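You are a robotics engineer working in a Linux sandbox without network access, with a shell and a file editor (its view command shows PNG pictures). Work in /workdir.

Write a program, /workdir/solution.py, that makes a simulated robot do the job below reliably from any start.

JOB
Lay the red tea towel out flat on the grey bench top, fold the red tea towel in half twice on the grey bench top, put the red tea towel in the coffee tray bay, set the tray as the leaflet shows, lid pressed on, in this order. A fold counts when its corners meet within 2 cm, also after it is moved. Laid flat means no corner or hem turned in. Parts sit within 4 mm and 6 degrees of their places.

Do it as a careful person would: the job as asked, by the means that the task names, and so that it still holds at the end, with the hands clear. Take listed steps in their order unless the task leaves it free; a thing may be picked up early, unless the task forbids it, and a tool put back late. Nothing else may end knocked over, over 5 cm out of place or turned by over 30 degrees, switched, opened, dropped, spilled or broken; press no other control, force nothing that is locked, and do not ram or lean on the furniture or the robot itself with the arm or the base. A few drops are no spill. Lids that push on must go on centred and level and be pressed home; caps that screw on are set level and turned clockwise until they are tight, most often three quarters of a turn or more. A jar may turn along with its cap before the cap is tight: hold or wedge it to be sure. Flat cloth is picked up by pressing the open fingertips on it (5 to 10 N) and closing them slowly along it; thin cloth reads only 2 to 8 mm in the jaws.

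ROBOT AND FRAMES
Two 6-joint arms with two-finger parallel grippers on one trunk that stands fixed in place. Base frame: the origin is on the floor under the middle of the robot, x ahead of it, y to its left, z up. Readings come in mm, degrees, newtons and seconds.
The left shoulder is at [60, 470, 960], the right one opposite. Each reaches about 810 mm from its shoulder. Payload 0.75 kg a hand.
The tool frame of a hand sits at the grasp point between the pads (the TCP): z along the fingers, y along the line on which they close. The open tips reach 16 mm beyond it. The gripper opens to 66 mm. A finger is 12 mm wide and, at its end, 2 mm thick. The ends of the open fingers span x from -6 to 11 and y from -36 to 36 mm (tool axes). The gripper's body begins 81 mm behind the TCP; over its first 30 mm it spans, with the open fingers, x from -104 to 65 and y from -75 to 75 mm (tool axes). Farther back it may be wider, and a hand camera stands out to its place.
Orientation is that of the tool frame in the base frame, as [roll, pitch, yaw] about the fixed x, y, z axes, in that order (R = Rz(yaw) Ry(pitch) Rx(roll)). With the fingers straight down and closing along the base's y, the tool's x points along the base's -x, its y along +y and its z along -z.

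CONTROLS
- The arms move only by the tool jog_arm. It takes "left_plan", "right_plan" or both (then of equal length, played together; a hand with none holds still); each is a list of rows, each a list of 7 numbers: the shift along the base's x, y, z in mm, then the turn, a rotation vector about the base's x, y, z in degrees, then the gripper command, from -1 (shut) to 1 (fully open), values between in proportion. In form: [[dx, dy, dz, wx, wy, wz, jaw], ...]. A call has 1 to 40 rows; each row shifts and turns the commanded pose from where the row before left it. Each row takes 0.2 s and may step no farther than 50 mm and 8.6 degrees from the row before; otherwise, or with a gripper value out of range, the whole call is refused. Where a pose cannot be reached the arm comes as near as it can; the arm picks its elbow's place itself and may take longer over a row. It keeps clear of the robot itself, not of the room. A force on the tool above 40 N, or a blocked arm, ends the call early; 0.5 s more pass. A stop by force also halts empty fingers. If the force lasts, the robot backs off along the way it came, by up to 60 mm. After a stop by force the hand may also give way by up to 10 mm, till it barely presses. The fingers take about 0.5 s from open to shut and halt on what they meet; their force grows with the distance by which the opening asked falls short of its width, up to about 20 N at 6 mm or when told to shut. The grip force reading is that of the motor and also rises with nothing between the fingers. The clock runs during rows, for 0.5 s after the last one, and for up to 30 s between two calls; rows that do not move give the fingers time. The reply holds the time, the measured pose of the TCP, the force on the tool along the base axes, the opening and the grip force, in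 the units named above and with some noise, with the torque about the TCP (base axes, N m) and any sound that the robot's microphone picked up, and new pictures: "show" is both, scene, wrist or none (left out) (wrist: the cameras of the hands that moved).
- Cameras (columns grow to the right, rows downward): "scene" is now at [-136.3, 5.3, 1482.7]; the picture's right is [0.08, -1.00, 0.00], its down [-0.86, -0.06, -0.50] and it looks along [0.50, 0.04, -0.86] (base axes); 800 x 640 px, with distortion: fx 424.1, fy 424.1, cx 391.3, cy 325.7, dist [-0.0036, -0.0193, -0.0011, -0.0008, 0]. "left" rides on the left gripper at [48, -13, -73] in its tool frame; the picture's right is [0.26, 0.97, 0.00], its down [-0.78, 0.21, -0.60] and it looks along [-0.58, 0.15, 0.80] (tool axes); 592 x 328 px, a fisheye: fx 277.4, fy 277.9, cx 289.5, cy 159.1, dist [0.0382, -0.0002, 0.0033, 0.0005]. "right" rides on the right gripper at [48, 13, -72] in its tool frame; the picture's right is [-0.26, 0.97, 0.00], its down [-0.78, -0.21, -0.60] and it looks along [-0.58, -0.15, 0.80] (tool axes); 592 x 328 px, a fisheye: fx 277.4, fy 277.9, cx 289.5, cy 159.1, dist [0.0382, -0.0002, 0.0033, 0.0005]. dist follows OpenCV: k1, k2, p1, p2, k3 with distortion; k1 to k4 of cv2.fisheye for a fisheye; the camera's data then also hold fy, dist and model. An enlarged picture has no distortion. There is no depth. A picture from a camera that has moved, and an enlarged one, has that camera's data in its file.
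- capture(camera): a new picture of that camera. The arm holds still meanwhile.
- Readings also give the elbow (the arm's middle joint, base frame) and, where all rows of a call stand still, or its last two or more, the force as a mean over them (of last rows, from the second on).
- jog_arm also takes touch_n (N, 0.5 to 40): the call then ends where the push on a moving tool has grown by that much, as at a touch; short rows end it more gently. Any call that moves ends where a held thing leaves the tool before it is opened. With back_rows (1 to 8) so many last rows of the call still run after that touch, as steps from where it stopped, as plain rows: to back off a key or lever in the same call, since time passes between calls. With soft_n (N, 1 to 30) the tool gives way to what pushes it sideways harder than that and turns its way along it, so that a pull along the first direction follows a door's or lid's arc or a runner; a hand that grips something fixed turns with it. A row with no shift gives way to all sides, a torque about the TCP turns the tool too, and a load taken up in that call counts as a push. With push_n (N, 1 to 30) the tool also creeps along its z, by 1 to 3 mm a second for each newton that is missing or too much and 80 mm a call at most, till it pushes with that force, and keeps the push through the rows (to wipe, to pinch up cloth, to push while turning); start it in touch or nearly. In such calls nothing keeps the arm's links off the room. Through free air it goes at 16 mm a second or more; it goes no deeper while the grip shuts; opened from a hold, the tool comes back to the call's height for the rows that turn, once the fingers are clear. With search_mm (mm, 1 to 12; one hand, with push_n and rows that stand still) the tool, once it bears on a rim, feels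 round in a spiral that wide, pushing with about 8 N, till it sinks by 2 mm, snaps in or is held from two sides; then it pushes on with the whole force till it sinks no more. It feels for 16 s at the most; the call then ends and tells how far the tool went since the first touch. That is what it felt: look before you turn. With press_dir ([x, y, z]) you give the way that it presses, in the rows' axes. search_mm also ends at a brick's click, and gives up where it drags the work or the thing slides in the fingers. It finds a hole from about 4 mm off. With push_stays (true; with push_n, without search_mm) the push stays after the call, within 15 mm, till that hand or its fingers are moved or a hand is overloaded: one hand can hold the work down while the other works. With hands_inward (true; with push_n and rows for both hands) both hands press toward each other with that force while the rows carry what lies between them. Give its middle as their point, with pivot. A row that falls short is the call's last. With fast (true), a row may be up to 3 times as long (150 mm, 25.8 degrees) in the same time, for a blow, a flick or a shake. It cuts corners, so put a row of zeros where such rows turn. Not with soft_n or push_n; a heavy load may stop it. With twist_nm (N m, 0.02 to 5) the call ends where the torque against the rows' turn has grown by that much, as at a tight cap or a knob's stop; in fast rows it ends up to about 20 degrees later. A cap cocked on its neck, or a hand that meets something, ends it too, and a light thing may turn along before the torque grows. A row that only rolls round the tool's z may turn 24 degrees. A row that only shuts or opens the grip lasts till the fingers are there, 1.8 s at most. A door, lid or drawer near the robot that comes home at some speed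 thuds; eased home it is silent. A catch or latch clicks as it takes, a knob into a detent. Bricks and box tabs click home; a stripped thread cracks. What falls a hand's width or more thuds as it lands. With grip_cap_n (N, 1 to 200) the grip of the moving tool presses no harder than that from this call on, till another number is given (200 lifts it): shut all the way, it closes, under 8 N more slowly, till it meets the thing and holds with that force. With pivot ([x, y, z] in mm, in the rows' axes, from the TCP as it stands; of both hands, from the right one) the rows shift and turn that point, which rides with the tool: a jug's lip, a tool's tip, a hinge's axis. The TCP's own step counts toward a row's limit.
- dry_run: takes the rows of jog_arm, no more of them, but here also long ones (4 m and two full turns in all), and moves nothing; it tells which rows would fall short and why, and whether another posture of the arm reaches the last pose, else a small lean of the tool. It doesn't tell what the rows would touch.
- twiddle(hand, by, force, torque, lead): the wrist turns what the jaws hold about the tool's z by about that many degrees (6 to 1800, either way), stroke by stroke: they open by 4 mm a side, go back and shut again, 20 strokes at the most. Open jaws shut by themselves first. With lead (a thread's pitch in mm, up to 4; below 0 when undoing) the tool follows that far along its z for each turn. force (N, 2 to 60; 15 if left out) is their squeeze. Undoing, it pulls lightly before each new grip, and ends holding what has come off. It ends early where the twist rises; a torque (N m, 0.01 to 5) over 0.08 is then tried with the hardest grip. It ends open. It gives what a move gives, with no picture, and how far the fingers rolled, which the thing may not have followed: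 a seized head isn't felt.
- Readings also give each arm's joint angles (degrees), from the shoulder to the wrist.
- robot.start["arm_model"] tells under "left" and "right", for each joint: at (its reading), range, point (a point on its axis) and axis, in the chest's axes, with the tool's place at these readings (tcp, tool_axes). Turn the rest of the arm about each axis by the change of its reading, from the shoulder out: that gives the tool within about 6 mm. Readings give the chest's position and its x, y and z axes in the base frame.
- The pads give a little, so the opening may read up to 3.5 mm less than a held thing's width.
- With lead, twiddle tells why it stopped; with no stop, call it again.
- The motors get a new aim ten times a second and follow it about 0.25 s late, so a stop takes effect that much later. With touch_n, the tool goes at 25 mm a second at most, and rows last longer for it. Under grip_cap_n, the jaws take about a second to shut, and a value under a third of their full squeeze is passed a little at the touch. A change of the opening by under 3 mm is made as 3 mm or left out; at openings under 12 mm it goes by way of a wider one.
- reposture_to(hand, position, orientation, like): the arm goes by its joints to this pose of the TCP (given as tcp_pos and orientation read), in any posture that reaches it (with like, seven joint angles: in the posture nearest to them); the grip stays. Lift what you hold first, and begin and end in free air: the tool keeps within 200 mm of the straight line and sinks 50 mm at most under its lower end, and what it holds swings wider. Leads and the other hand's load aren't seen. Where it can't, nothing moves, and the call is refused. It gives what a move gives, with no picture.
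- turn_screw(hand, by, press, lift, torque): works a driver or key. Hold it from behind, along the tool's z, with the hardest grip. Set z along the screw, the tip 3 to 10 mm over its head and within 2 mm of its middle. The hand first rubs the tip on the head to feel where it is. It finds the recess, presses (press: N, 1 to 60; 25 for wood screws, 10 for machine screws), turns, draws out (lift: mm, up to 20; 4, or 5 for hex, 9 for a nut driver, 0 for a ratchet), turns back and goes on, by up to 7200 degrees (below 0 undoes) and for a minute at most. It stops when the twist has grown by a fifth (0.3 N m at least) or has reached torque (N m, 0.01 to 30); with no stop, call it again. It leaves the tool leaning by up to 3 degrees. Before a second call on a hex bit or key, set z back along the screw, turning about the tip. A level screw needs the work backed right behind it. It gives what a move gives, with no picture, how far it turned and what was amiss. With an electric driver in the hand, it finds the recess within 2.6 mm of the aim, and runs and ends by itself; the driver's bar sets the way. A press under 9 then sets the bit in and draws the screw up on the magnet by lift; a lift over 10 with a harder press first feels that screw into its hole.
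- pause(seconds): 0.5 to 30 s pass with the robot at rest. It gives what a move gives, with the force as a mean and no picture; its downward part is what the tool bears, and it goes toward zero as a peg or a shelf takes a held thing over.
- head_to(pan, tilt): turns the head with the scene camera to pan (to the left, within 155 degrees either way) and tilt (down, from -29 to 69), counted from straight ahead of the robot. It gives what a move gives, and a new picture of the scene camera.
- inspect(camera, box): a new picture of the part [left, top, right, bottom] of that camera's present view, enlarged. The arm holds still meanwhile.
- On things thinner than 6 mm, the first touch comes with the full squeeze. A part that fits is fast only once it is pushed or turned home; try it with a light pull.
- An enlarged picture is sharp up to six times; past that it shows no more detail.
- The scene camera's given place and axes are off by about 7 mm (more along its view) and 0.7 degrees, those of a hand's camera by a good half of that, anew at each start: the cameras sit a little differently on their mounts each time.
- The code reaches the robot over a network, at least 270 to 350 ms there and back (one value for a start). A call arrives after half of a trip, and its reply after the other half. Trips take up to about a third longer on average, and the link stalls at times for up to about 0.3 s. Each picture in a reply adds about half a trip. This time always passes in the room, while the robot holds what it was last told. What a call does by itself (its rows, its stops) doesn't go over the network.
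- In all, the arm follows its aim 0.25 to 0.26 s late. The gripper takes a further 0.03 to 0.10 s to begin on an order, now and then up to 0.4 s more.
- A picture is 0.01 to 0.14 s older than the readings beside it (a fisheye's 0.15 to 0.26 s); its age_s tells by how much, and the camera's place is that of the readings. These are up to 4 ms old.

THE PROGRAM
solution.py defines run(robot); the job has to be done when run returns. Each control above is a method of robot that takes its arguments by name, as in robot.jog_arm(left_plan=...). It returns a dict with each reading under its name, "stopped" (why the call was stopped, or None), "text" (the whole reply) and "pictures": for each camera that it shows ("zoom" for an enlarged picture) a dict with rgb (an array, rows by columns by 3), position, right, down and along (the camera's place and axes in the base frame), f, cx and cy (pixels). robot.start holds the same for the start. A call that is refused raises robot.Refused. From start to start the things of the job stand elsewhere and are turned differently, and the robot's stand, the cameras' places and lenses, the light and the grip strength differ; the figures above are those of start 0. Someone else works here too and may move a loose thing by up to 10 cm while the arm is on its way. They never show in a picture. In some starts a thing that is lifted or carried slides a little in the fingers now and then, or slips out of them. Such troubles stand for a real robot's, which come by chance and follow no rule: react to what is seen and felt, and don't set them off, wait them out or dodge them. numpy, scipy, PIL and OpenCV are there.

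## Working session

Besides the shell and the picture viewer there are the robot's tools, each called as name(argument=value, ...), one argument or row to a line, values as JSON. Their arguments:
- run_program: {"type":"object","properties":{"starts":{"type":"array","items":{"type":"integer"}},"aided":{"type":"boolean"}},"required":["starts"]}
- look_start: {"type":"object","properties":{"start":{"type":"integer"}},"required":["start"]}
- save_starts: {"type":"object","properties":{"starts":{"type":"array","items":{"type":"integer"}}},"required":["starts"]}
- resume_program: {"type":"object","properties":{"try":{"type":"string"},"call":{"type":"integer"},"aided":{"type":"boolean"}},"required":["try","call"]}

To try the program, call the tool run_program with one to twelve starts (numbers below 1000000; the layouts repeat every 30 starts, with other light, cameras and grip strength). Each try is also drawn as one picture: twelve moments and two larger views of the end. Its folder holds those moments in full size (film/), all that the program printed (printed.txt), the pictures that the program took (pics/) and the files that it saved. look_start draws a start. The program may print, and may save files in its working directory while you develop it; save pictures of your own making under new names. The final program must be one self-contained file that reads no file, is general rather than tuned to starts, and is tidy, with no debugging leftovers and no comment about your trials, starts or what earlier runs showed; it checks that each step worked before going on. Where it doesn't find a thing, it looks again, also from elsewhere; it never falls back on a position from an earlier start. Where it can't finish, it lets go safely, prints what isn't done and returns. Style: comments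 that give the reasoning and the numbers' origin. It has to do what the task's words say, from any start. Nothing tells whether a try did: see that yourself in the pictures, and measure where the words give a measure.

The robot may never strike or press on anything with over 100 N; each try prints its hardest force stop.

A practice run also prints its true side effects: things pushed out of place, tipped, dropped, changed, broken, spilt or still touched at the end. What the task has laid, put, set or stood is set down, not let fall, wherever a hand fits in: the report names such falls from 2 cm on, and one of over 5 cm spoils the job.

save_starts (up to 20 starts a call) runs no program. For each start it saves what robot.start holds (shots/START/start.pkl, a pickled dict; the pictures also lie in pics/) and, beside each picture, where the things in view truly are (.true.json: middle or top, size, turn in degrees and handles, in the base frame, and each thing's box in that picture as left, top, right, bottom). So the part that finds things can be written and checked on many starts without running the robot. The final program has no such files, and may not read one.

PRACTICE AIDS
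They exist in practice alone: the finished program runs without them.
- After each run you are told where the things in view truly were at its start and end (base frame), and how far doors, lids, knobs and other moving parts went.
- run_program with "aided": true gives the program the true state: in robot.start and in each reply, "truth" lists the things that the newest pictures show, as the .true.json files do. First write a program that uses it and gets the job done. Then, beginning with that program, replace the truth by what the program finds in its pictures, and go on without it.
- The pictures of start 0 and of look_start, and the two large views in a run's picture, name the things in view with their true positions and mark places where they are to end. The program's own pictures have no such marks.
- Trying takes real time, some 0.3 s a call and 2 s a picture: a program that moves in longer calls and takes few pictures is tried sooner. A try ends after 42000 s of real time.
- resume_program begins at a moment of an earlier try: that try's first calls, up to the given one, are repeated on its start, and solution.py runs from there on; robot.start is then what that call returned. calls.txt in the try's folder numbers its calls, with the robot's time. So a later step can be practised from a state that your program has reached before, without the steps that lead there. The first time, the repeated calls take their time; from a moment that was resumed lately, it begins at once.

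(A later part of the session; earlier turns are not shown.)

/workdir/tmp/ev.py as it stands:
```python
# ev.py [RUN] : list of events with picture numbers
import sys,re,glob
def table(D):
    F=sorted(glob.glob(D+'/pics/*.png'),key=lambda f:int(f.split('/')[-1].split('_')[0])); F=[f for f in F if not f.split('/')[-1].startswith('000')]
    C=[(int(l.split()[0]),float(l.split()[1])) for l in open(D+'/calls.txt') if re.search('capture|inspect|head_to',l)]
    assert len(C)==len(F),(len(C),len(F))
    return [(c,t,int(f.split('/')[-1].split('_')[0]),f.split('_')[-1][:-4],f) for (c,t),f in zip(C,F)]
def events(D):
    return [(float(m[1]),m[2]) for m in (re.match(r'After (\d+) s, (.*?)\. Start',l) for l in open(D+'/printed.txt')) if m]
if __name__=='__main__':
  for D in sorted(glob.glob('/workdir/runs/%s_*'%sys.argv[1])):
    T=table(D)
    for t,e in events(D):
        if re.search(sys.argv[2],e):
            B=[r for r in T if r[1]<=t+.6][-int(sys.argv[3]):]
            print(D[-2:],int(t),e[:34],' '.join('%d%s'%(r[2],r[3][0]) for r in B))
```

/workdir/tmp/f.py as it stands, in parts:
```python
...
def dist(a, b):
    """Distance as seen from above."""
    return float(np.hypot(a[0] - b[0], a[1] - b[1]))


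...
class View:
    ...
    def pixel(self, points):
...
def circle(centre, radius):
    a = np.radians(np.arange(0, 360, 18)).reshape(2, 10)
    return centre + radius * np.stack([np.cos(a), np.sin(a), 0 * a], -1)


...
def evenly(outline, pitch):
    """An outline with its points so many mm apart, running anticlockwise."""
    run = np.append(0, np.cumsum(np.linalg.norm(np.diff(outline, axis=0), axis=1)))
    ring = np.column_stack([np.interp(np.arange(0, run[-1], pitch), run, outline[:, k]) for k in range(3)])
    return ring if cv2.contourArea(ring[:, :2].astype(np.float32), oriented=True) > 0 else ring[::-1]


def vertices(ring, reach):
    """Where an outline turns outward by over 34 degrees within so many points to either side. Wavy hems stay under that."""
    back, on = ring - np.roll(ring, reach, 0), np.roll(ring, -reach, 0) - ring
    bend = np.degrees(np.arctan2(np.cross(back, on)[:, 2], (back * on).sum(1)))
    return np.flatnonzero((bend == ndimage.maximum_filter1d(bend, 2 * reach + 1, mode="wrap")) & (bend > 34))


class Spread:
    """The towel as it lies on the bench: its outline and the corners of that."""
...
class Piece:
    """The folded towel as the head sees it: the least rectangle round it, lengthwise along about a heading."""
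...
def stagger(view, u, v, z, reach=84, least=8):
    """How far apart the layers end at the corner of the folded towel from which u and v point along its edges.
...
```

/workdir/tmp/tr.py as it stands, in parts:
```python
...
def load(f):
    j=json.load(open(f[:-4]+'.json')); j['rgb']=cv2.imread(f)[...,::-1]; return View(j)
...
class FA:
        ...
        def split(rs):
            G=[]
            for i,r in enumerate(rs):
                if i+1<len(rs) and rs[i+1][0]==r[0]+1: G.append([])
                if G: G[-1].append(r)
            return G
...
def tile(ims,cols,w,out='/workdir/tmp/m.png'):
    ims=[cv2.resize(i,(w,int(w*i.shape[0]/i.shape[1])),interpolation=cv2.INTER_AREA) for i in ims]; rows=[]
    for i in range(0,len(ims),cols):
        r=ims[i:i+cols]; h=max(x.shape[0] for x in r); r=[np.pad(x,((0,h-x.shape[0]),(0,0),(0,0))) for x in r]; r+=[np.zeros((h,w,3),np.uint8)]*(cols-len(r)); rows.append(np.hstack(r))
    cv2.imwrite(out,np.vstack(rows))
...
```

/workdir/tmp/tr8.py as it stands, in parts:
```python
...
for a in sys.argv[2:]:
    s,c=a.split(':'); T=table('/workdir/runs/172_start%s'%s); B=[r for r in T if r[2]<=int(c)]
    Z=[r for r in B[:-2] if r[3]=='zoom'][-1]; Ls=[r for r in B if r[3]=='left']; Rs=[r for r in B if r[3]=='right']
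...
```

```bash
cd /workdir/tmp; cat > tr9.py <<'E'
from tr import *
import f as F
ims=[]
for a in sys.argv[1:]:
    s,c,k=a.split(':'); T=table('/workdir/runs/172_start%s'%s); i=[j for j,r in enumerate(T) if r[2]==int(c)][0]
    pc=Piece(Spread(load(T[i][4])),90)
    for end,r in ((1,T[i+1]),(-1,T[i+2])):
        if ('L' if end>0 else 'R') not in k: continue
        V=load(r[4]); u,v=-end*pc.u,pc.v; z=743; ring=evenly(Spread(V,z).outline,.5); c0=ring[np.argmin(ring@(u+v))]
        im=V.rgb[...,::-1].copy(); im=(255*(im/255.)**.7).astype(np.uint8)
        for j in vertices(ring,6):
            if dist(ring[j],c0)<42: cv2.circle(im,tuple(V.pixel(ring[j]).astype(int).tolist()),7,(0,255,0),1)
        m=V.pixel(c0+20*(u+v)).astype(int); im=cv2.getRectSubPix(im,(300,270),tuple(map(float,m)))
        cv2.putText(im,'%s:%d %.0f'%(s,r[2],stagger(V,u,v,z)),(3,20),0,.6,(0,0,0),2); ims.append(im)
tile(ims,4,375)
E
python3 tr9.py 60:2312:L 69:355:LR 70:244:L 70:860:R 70:1235:R 62:1570:L 66:1157:R
```

```text
(no output)
```

View /workdir/tmp/m.png

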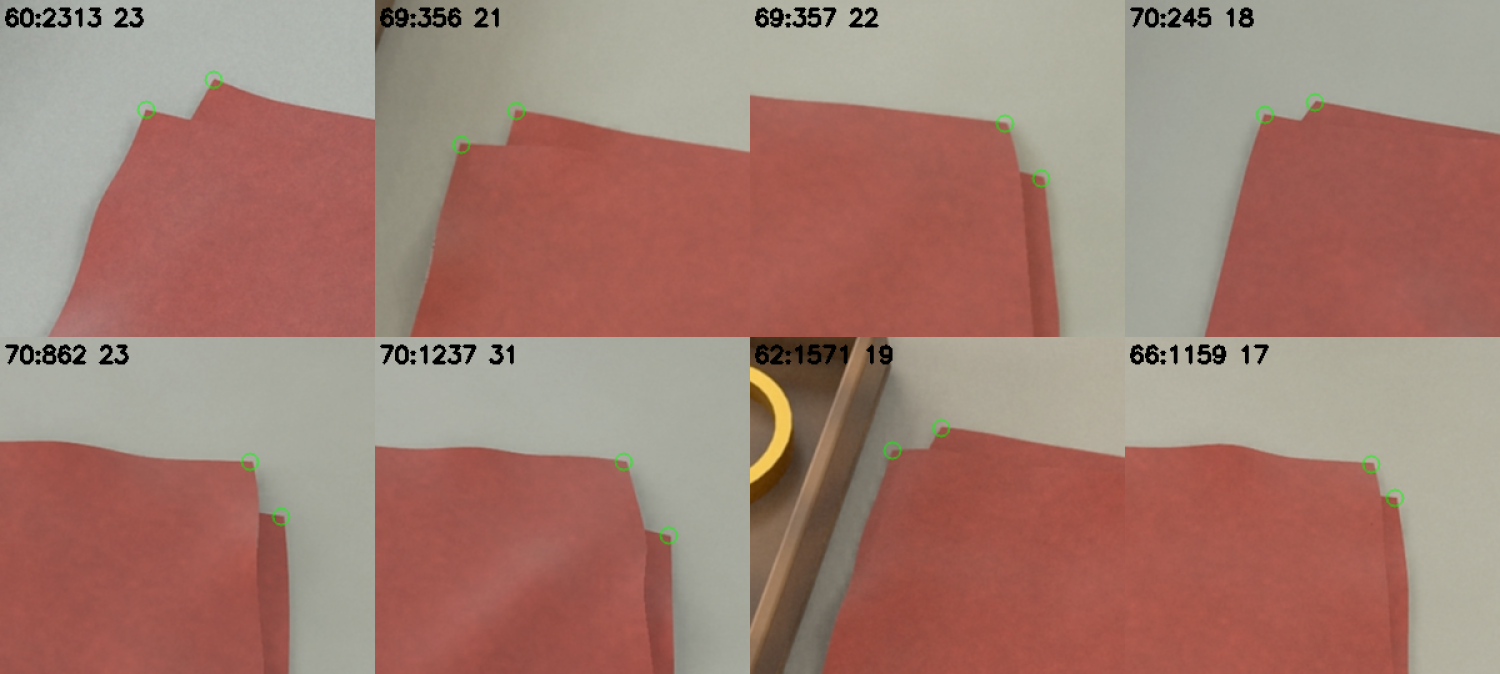

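```bash
cd /workdir; wc -l dev/*.py; cat dev/main.py; cat dev/fold.py
```

```text
   323 dev/cloth.py
   228 dev/cloth_136.py
   236 dev/cloth_163.py
   229 dev/cloth_164.py
   259 dev/cloth_165.py
   282 dev/cloth_167.py
   288 dev/cloth_168.py
   291 dev/cloth_169.py
   294 dev/cloth_170.py
   303 dev/cloth_171.py
   304 dev/cloth_172.py
   403 dev/core.py
   392 dev/core_172.py
   340 dev/crock.py
   339 dev/crock_170.py
   337 dev/crock_171.py
   340 dev/crock_172.py
    96 dev/dbg.py
     6 dev/e.py
     7 dev/e1.py
     8 dev/e10.py
    18 dev/e11.py
     4 dev/e12.py
    25 dev/e13.py
    33 dev/e14.py
    12 dev/e15.py
    27 dev/e16.py
    30 dev/e17.py
    15 dev/e18.py
    13 dev/e19.py
     9 dev/e2.py
    12 dev/e3.py
     9 dev/e4.py
     4 dev/e5.py
    11 dev/e6.py
     9 dev/e7.py
    22 dev/e8.py
     9 dev/e9.py
    13 dev/e_play.py
    10 dev/e_x.py
   155 dev/fit.py
   288 dev/fold.py
   204 dev/fold_136.py
   205 dev/fold_163.py
   205 dev/fold_165.py
   259 dev/fold_167.py
   257 dev/fold_168.py
   275 dev/fold_169.py
   280 dev/fold_170.py
   282 dev/fold_171.py
   288 dev/fold_172.py
   204 dev/fold_flip.py
   182 dev/fold_margin.py
   203 dev/fold_tent.py
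     5 dev/head.py
   155 dev/lay.py
   163 dev/lib0.py
    21 dev/m1.py
    27 dev/m2.py
    16 dev/m3.py
    22 dev/m4.py
    60 dev/main.py
    60 dev/main_170.py
    60 dev/main_171.py
    60 dev/main_172.py
     1 dev/params.py
    86 dev/pinch.py
   304 dev/see.py
   296 dev/see_168.py
   296 dev/see_169.py
   304 dev/see_170.py
   304 dev/see_172.py
     1 dev/sites.py
   296 dev/spread.py
   215 dev/spread_164.py
   236 dev/spread_165.py
   285 dev/spread_167.py
   274 dev/spread_168.py
   287 dev/spread_169.py
   289 dev/spread_170.py
   294 dev/spread_171.py
   294 dev/spread_172.py
   128 dev/things.py
   114 dev/things_170.py
   127 dev/things_171.py
   128 dev/things_172.py
   169 dev/towel.py
   150 dev/towel_old.py
    46 dev/vis.py
     7 dev/wrap.py
 14457 total
# ---------------------------------------------------------------------------
# The job
# ---------------------------------------------------------------------------

# One round from heap to bay takes about 700 s. Cloth never falls the same way twice, so a fresh round is worth a try.
PATIENCE = 6000


def check(bot, gap, limit, fault):
    """Once the time for fresh rounds is nearly spent, what is close to the limit has to do."""
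    if gap > limit + 3 * (bot.clock > PATIENCE - 1200):
        raise Undone("%s (%.0f mm)" % (fault, gap))


def stow_towel(bot, site):
    """Lay the towel flat, fold it twice and put it in the bay. Whatever comes out wrong is taken up and begun again."""
    holder = None
    for _ in range(40):
        if bot.clock > PATIENCE:
            break
        try:
            pair = shake_out(bot, site, holder)
            L(_n[0],'LONG HEM',bot.clock) #D
            strip = first_fold(bot, site, lay_flat(bot, site, pair))
            check(bot, strip.gap(bot, (1, -1), LENGTH), GAP, "the first fold is askew")
            packet = second_fold(bot, site, slew(bot, site, strip))
            check(bot, packet.gap(bot, [1], LENGTH / 2), ROUGH_GAP - 2, "the second fold is askew")
            tow_in(bot, site, shove(bot, site, packet))
            packet = in_bay(bot, site)
            check(bot, packet.gap(bot, [1], LENGTH / 2, IN_BAY), ROUGH_GAP, "the fold came apart on the way")
            check(bot, gap_from_close(bot, packet), GAP, "the corners do not meet")
            L(_n[0],'STOWED',bot.clock) #D
            return
        except (Undone, bot.robot.Refused, ValueError) as mishap:   # ValueError: a picture with nothing to measure in it
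            print("After %.0f s, %s. Starting the towel again." % (bot.clock, mishap))
            import traceback; L(_n[0],'UNDONE t=%d'%bot.clock,mishap,'' if isinstance(mishap,Undone) else traceback.format_exc()[-700:]) #D
            holder = one_hand(bot)
    raise Undone("the towel would not come out right")


def release(bot):
    """Set down whatever a hand still holds, and take both hands clear."""
    for arm in (bot.left, bot.right):
        if holding(arm):
            arm.go(*reaching(arm, at_height(arm.tips, BENCH + 45), arm.R), step=12, touch_n=15)
        let_go(bot, arm)


def run(robot):
    bot = Bot(robot)
    steps = [("lay the towel flat, fold it twice and put it in the bay", stow_towel),
             ("put the tray back", bring_tray_back), ("set the tray", set_tray)]
    try:
        site = Site(bot)
        while steps:
            steps[0][1](bot, site)
            steps.pop(0)
    except (Undone, robot.Refused) as mishap:
        print("Stopped: %s. Not done: %s." % (mishap, "; ".join(name for name, _ in steps)))
        release(bot)
# ---------------------------------------------------------------------------
# Folding
# ---------------------------------------------------------------------------

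# The corners have to meet within 20 mm. The head tells their distance to about 3 mm, and a hand from close by to 2.
# So the head only sorts out packets that are plainly askew, and the hand has the last word.
GAP, ROUGH_GAP = 18, 23
IN_BAY = BENCH + 11     # the height of the folded towel's layers in the tray


def far_corners(bot, hems, guess, ahead, width):
    """For each hand the corner on which it is to lay its own, and the heading of that end."""
    end, ahead = find_end(bot.zoom(at_height(guess - 50 * toward(ahead), BENCH), 150 + width / 2.5), guess, ahead, width)
    v = toward(ahead + 90)
    return {arm: Hem(end + arm.side * width / 2 * v, -arm.side * v, -toward(ahead), hem.along - 1, 24)
            for arm, hem in hems.items()}, ahead


def come_down(bot, pair, corners, ahead, lean, steps, reach=20):
    """Bring each hand toward its corner by steps of (mm short, height), aiming anew by its own camera between them."""
    Rs = {arm: pair.pose(arm, at_height(corner.corner, BENCH + 22), ahead, lean)[1] for arm, corner in corners.items()}
    for k, (short, height) in enumerate(steps):
        if k:
            for arm, corner in corners.items():
                corner.align(arm.look(), reach)
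            L('   aim',*[c.shift[:2] for c in corners.values()]) #D
        bot.move({arm: [(at_height(corner.grasp - short * toward(ahead), BENCH + height) - Rs[arm] @ TIPS, Rs[arm])]
                  for arm, corner in corners.items()}, step=9)
        keep(*corners)


def roll_crease(bot, corners, mapped, ahead):
    """Edge each hand forward until its end of the crease has rolled to the middle of the cloth.

    A hand holds more or less of the cloth, by 2 cm. The crease tells how much, since it moves on in jumps of 21 mm,
    and for a hold of the usual depth the last jump comes 37 mm short of the corner."""
    u, moving = toward(ahead), list(corners)
    middle = at_height(sum(corner.corner for corner in mapped.values()) / 2 - WIDTH / 2 * u, BENCH)
    o='' #D
    while moving:
        view = bot.zoom(middle, 270)
        for arm in list(moving):
            short = (corners[arm].grasp - arm.tips) @ u
            o+=' %s%.0f:%d'%(arm.name[0],short,mapped[arm].to_crease(view)) #D
            if mapped[arm].to_crease(view) < WIDTH / 2 + 7 or short < 26:
                corners[arm].depth += np.clip(0.85 * (short - 37), -3, 29)
                moving.remove(arm)
        if moving and bot.rows({arm: [[*(2 * u), 0, 0, 0, arm.jaw]] * 3 for arm in moving})["stopped"]:
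            raise Undone("the fold was hindered")
    L(_n[0],'  roll',o) #D


def let_down(bot, ahead):
    stroke_off(bot, 30, toward(ahead), [(14, 6), (34, 12), (40, 60)])


def first_fold(bot, site, sheet):
    """Turn the near long hem over onto the far one. Lifting it also draws the far one within reach."""
    pair, hems = take_near_hem(bot, site, sheet)
    L(_n[0],'HELD 1') #D
    foot = vec(max(285, site.edge + 25), site.middle, BENCH)
    pair.span += 0.7 * PULL     # the hands' splay adds the rest
    pair.go(*[(foot + vec(x, 0, z), 0, lean) for x, z, lean in ((45, 112, -15), (0, 130, -21), (18, 117, -28))], step=12)
    corners, ahead = far_corners(bot, hems, foot + 195 * AHEAD, 0, LENGTH)
    mapped = {arm: copy.copy(corner) for arm, corner in corners.items()}
    # The upper layer will take the inner way round the second fold and gain 1 cm at the right end, so it goes to the left.
    corners[bot.right].along += 9
    corners[bot.left].along -= 7
    end = sum(corner.grasp for corner in corners.values()) / 2
    pair.go((at_height(end - 130 * toward(ahead), BENCH + 98), ahead, -35), step=12)
    pair.splay = 0
    come_down(bot, pair, corners, ahead, -35, [(102, 75), (80, 60)], 35)
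    roll_crease(bot, corners, mapped, ahead)
    come_down(bot, pair, corners, ahead, -35, [(19, 60), (10, 42), (2, 25)])
    v=bot.zoom(at_height(foot+130*AHEAD,740),270); L('   lowB',*[m.to_crease(v) for m in mapped.values()]) #D
    let_down(bot, ahead)
    strip = Piece(site.towel(), ahead + 90)
    L('   beyond',*['%.0f'%((strip.corner(a.side,-1)-m.corner)@toward(ahead)) for a,m in mapped.items()]); pf(bot,'FOLD1'); uv(bot,strip.ahead,'  ') #D
    return strip


def end_grip(arm, ahead):
    """The hands lean apart, both with the camera on the left, to fit side by side at the strip's end."""
    return leaning(down(ahead + 90), -arm.side * toward(ahead + 90), 20 if arm.side > 0 else 28)


def strip_place(bot, site):
    """The near end and the heading with most room for the strip, which has to point between leaflet and tray."""
    leaflet = placed(line((0, -210, 0), (0, 210, 0), 3).reshape(-1, 3), site.leaflet)
    tray = placed(line((-128, -185, 0), (128, -185, 0), 3).reshape(-1, 3), site.tray)

    def room(place):
        near, ahead = vec(*place[:2], 0), place[2]
        left, right = near + WIDTH / 4 * toward(ahead + 90), near - WIDTH / 4 * toward(ahead + 90)
        off = abs(local(np.vstack([leaflet, tray]), place)[:, :2] - (LENGTH / 2, 0)) - (LENGTH / 2, WIDTH / 4)
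        gaps = (np.where(off.max(1) > 0, np.hypot(*off.clip(0).T), off.max(1)).min(), left[0] - site.edge, right[0] - 330,
                right[1] - (site.home[1] - 90), 590 - dist(left, bot.left.shoulder), 620 - dist(right, bot.right.shoulder))
        return min(*gaps, 35) - 0.25 * abs(ahead - 38) - 0.05 * dist(near, (345, 0))
    best = max(lattice(range(320, 421, 10), range(-70, 141, 10), range(25, 56, 5)), key=room)
    return vec(*best[:2], 0), best[2]


def slew(bot, site, strip):
    """Turn the strip on the bench until one end points at the robot, where both hands reach it."""
    near, ahead = strip_place(bot, site)
    middle = near + LENGTH / 2 * toward(ahead)

    def spot(arm, t):
        half = LENGTH / 2 - 40 + 3 * (t > 0)    # drawn apart a little, it stays smooth
        return strip.middle + t * (middle - strip.middle) + arm.side * half * toward(strip.ahead + t * (ahead - strip.ahead))
    drag(bot, {arm: [spot(arm, t) for t in np.linspace(0, 1, 10)] for arm in (bot.left, bot.right)})
    return Piece(site.towel(), ahead)


def holds_two(arm):
    """Unloaded, one layer reads up to 2.3 mm in the jaws and two from 2.7 on. The pads give 0.013 mm for each newton."""
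    return holding(arm) and arm.width + 0.013 * arm.bot.now[arm.name + "_grasp_force"] > 2.5


def scoop(arm, hem, R, entry):
    """Take a corner of two layers by its faces: a finger goes under where the hem is raised, and runs along it."""
    R = leaning(R, hem.inward, 45)

    def at(along, depth, z):
        return at_height(hem.corner + along * hem.leg + depth * hem.inward, z) - lower_finger(R), R
    for deeper in (0, 4):
        arm.move(*travel(arm, *at(20, -25, BENCH + 35)), width=FULL_WIDTH, step=45)
        arm.calibrate()
        hem.align(arm.look(), 32)
        arm.go(*at(20, -20, BENCH + 15), width=SCOOP_WIDTH, step=12)
        arm.rows(still(arm, 8), **pressing(3))
        floor = lower_tip(arm)[2]
        hem.align(arm.look(), 20, lambda p: floor)
        arm.move(at(25, -25, floor + 25), at(entry - 4, -20, floor + 25), at(entry - 2, -10, floor + 2), step=8)
        arm.go(*at(entry, 21 + deeper, floor + 2), step=6, **pressing(2))
        # The corner creeps some 10 mm toward the finger as it rides up on it.
        arm.move(at(entry - 10, 23 + deeper, floor + 5), at(27 + deeper, 19 + deeper, floor + 4), step=5)
        shut_on_lower(arm)
        L(_n[0],'   scoop a%.0f w %.1f f %.0f'%(hem.along,arm.width,arm.bot.now['right_grasp_force'])) #D
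        if holds_two(arm):
            return True
        arm.grip(SCOOP_WIDTH)
        arm.go(arm.p - 45 * arm.R[:, 2], step=12)
    return False


def take_strip_end(bot, site, strip):
    """The left hand pinches up the closed corner of the strip's near end, and the right one scoops up the open one."""
    left, right = arms = bot.left, bot.right
    for depth in (28, 32):
        hems = {arm: Hem(corner.point, -arm.side * strip.v, strip.u, 14, depth)
                for arm, corner in zip(arms, strip.spread.quad(strip.ahead))}
        hems[left].rise = 25
        pinch(bot, {left: hems[left]}, {left: end_grip(left, strip.ahead)}, thick=2)
        if scoop(right, hems[right], end_grip(right, strip.ahead), strip.width - 50):
            hems[left].along, hems[right].along = 20, 19    # how far beside the leaning fingers the edges come to lie
            return hems
        left.go(left.p - 10 * UP, step=8)
        stroke_off(bot, 30, -strip.u, [(30, 3), (36, 50)])
        strip = Piece(site.towel(), strip.ahead)
        pf(bot,'AGAIN') #D
        if strip.gap(bot, [-1], LENGTH) > GAP + 2:
            break
    raise Undone("both layers of the strip's end could not be taken")


def second_fold(bot, site, strip):
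    """Turn the strip's near end over onto its far one. Lifting it also draws the far one within reach."""
    left, right = arms = bot.left, bot.right
    hems, ahead, u = take_strip_end(bot, site, strip), strip.ahead, strip.u
    L(_n[0],'HELD 2') #D
    start = at_height((left.tips + right.tips) / 2, BENCH + 55)
    pair = Pair(bot, (left.tips - right.tips) @ strip.v + 4, {arm: end_grip(arm, 0) for arm in arms})
    bot.move({arm: arm.arc(*pair.pose(arm, start + arm.side * pair.span / 2 * strip.v, ahead, 0)) for arm in arms},
             step=10, twist=5)
    held(right,hems[right]) #D
    # The crease is to lie as near as the head still sees it, and as far right as the hand keeps off the crockery.
    crease = vec(max(300, site.edge + 70), max(site.home[1] - 120, -125), BENCH)
    lift = (15, 110, -7), (66, 175, -13), (30, 150, -18)
    pair.go(*[(crease - back * u + up * UP, ahead, lean) for back, up, lean in lift], step=12)
    corners, ahead = far_corners(bot, hems, crease + LENGTH / 2 * u, ahead, strip.width)
    end, u = sum(corner.grasp for corner in corners.values()) / 2, toward(ahead)
    pair.go(*[(at_height(end - short * u, BENCH + height), ahead, -22) for short, height in ((175, 135), (135, 95))], step=11)
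    come_down(bot, pair, corners, ahead, -22, [(100, 70), (80, 60)], 35)
    # A double crease rolls on smoothly, and the corner lands as far ahead as the hand's advance and height came to.
    come_down(bot, pair, corners, ahead, -22, [(64, 58), (47, 55), (32, 40), (20, 25)])
    bot.zoom(at_height(end-100*u,750),190); uv(bot,ahead,'  ') #D
    whole = holds_two(right)
    let_down(bot, ahead)
    packet = Piece(site.towel(), ahead)
    uv(bot,packet.ahead,'FOLD2 t=%d'%bot.clock) #D
    if not whole:
        raise Undone("a layer slipped in the second fold")
    return packet


# ---------------------------------------------------------------------------
# Into the bay
# ---------------------------------------------------------------------------

def sight_bay(bot, site):
    """Hold the empty hand over the bay and find where it truly is there."""
    arm, bay = bot.left, placed(BAY, site.tray)
    sight, R = Sight(arm), down(site.tray[2] + 90)
    arm.move(*travel(arm, at_height(bay + vec(30, 0, 0), 850), R), width=FULL_WIDTH, step=45)
    for _ in range(3):
        sight.look(placed(np.concatenate([TRAY_EDGES, TRAY_FOOT]), site.tray), bay)
        if sight.sure:
            return sight.offset
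    return np.zeros(3)


def shove(bot, site, packet):
    """Draw the packet by its closed corner to the tray's side. It swings round as it goes, to trail that corner."""
    site.see_tray()
    start = packet.corner(-1, 1) + 35 * packet.u - 32 * packet.v
    goal = flat(placed(vec(70, -305, 0), site.tray))    # this leaves 7 cm for a finger between that corner and the wall
    while goal[0] > 505 or dist(goal, bot.left.shoulder) > 565:     # as far as an upright pinch reaches
        goal -= 5 * toward(-10)
    bend = vec(start[0], 0.65 * start[1] + 0.35 * goal[1], 0)
    drag(bot, {bot.left: [*np.linspace(start, bend, 4)[:3], *np.linspace(bend, goal - vec(10, 50, 0), 6), goal]})
    return Piece(site.towel(), -65)


def tow_in(bot, site, packet):
    """Tow the packet over the rim by its closed corner. Hanging, it would fall open; trailing, its layers stay as they lie."""
    uv(bot,packet.ahead,'SHOVED') #D
    arm, bay, along = bot.left, placed(BAY, site.tray) - flat(sight_bay(bot, site)), site.tray[2]
    hem = Hem(packet.corner(-1, 1), -packet.v, packet.u, 12, 29)
    pinch(bot, {arm: hem}, {arm: upright(arm, hem.spot, packet.u, side=packet.ahead + 90)}, thick=2.5, tries=5)
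    L(_n[0],'HELD 3'); bot.call('capture',camera='scene'); uv(bot,packet.ahead,'  ') #D

    def over(x, y, z, spine):
        return reaching(arm, at_height(bay + about_z(along) @ vec(x, y, 0), BENCH + z), down(along + spine + 90))
    # The way runs along the far wall and then the left one, and the hand turns as the trailing packet does.
    x, y, _ = about_z(-along) @ (arm.tips - bay)
    arm.move(over(x, y + 30, 65, packet.ahead), over(85, -160, 65, -55), over(85, 0, 65, -53), step=14)
    arm.move(over(75, 50, 65, -49), over(40, 75, 65, -39), over(-30, 76, 55, -18), over(-60, 70, 42, -8),
             over(-81, 64, 32, 0), step=10)
    bot.zoom(bay,200); uv(bot,0,'  in') #D
    arm.go(*over(-78, 61, 24, 0), step=6)
    arm.grip(24)
    bot.call("pause", seconds=0.5)
    arm.go(arm.p + 60 * UP, step=10)
    park(bot, arm)


def in_bay(bot, site):
    """The packet as it lies in the bay. A corner that leans on the wall shows up to 12 mm beyond the bay's floor."""
    site.see_tray()
    bay, along = placed(BAY, site.tray), site.tray[2]
    packet = Piece(Spread(bot.zoom(bay, 230), IN_BAY), along)
    uv(bot,packet.ahead,'BAY'); pf(bot,'BAYED'); L('   ends',*[((packet.corner(1, side) - bay) @ about_z(along))[:2] for side in (1, -1)]) #D
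    if any((abs((packet.corner(1, side) - bay) @ about_z(along))[:2] > BAY_HALF + 12).any() for side in (1, -1)):
        raise Undone("the towel does not lie in the bay")
    return packet


def gap_from_close(bot, packet):
    """The head misses hems that face away from it, so the left hand looks at the open corner from the other side."""
    arm, u, v, side = bot.left, -packet.u, packet.v, packet.ahead - 52
    spot = at_height(packet.corner(1, -1) + 20 * (u + v), IN_BAY)
    in_sight = vec(-63, 16, 80)     # in tool axes, 19 cm along the camera's view
    R = leaning(down(side), toward(side), 18)
    R = reaching(arm, spot + R @ (TIPS - in_sight) + 15 * toward(arm.bearing(spot)), R)[1]
    arm.move(*travel(arm, spot - R @ in_sight, R), width=FULL_WIDTH, step=45)
    ring = Spread(arm.look(), IN_BAY).ring
    spot += np.clip(ring[np.argmin(ring @ (u + v))] + 20 * (u + v) - spot, -30, 30)
    arm.go(spot - R @ in_sight, R)
    view = arm.zoom(spot, 170)
    park(bot, arm)
    return stagger(view, u, v, IN_BAY, reach=36, least=16)


def bring_tray_back(bot, site):
    """Each hand draws the tray as far as it reaches. It stops 12 mm short, for the finger between it and the board."""
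    aim = goal = site.home[1] + 12
    for _ in range(5):
        arm = bot.left if site.tray[1] > 230 else bot.right
        site.pull_tray(arm, -1, 185 if arm is bot.left else aim)
        park(bot, arm)
        site.see_tray()
        if dist(site.tray, site.home) < 30:
            return
        if abs(site.tray[1] - goal) < 50:   # so much the hand is off its reading here
            aim += 0.7 * (goal - site.tray[1])
    if dist(site.tray, site.home) > 45:     # the job allows 50
        raise Undone("the tray would not slide back")
```

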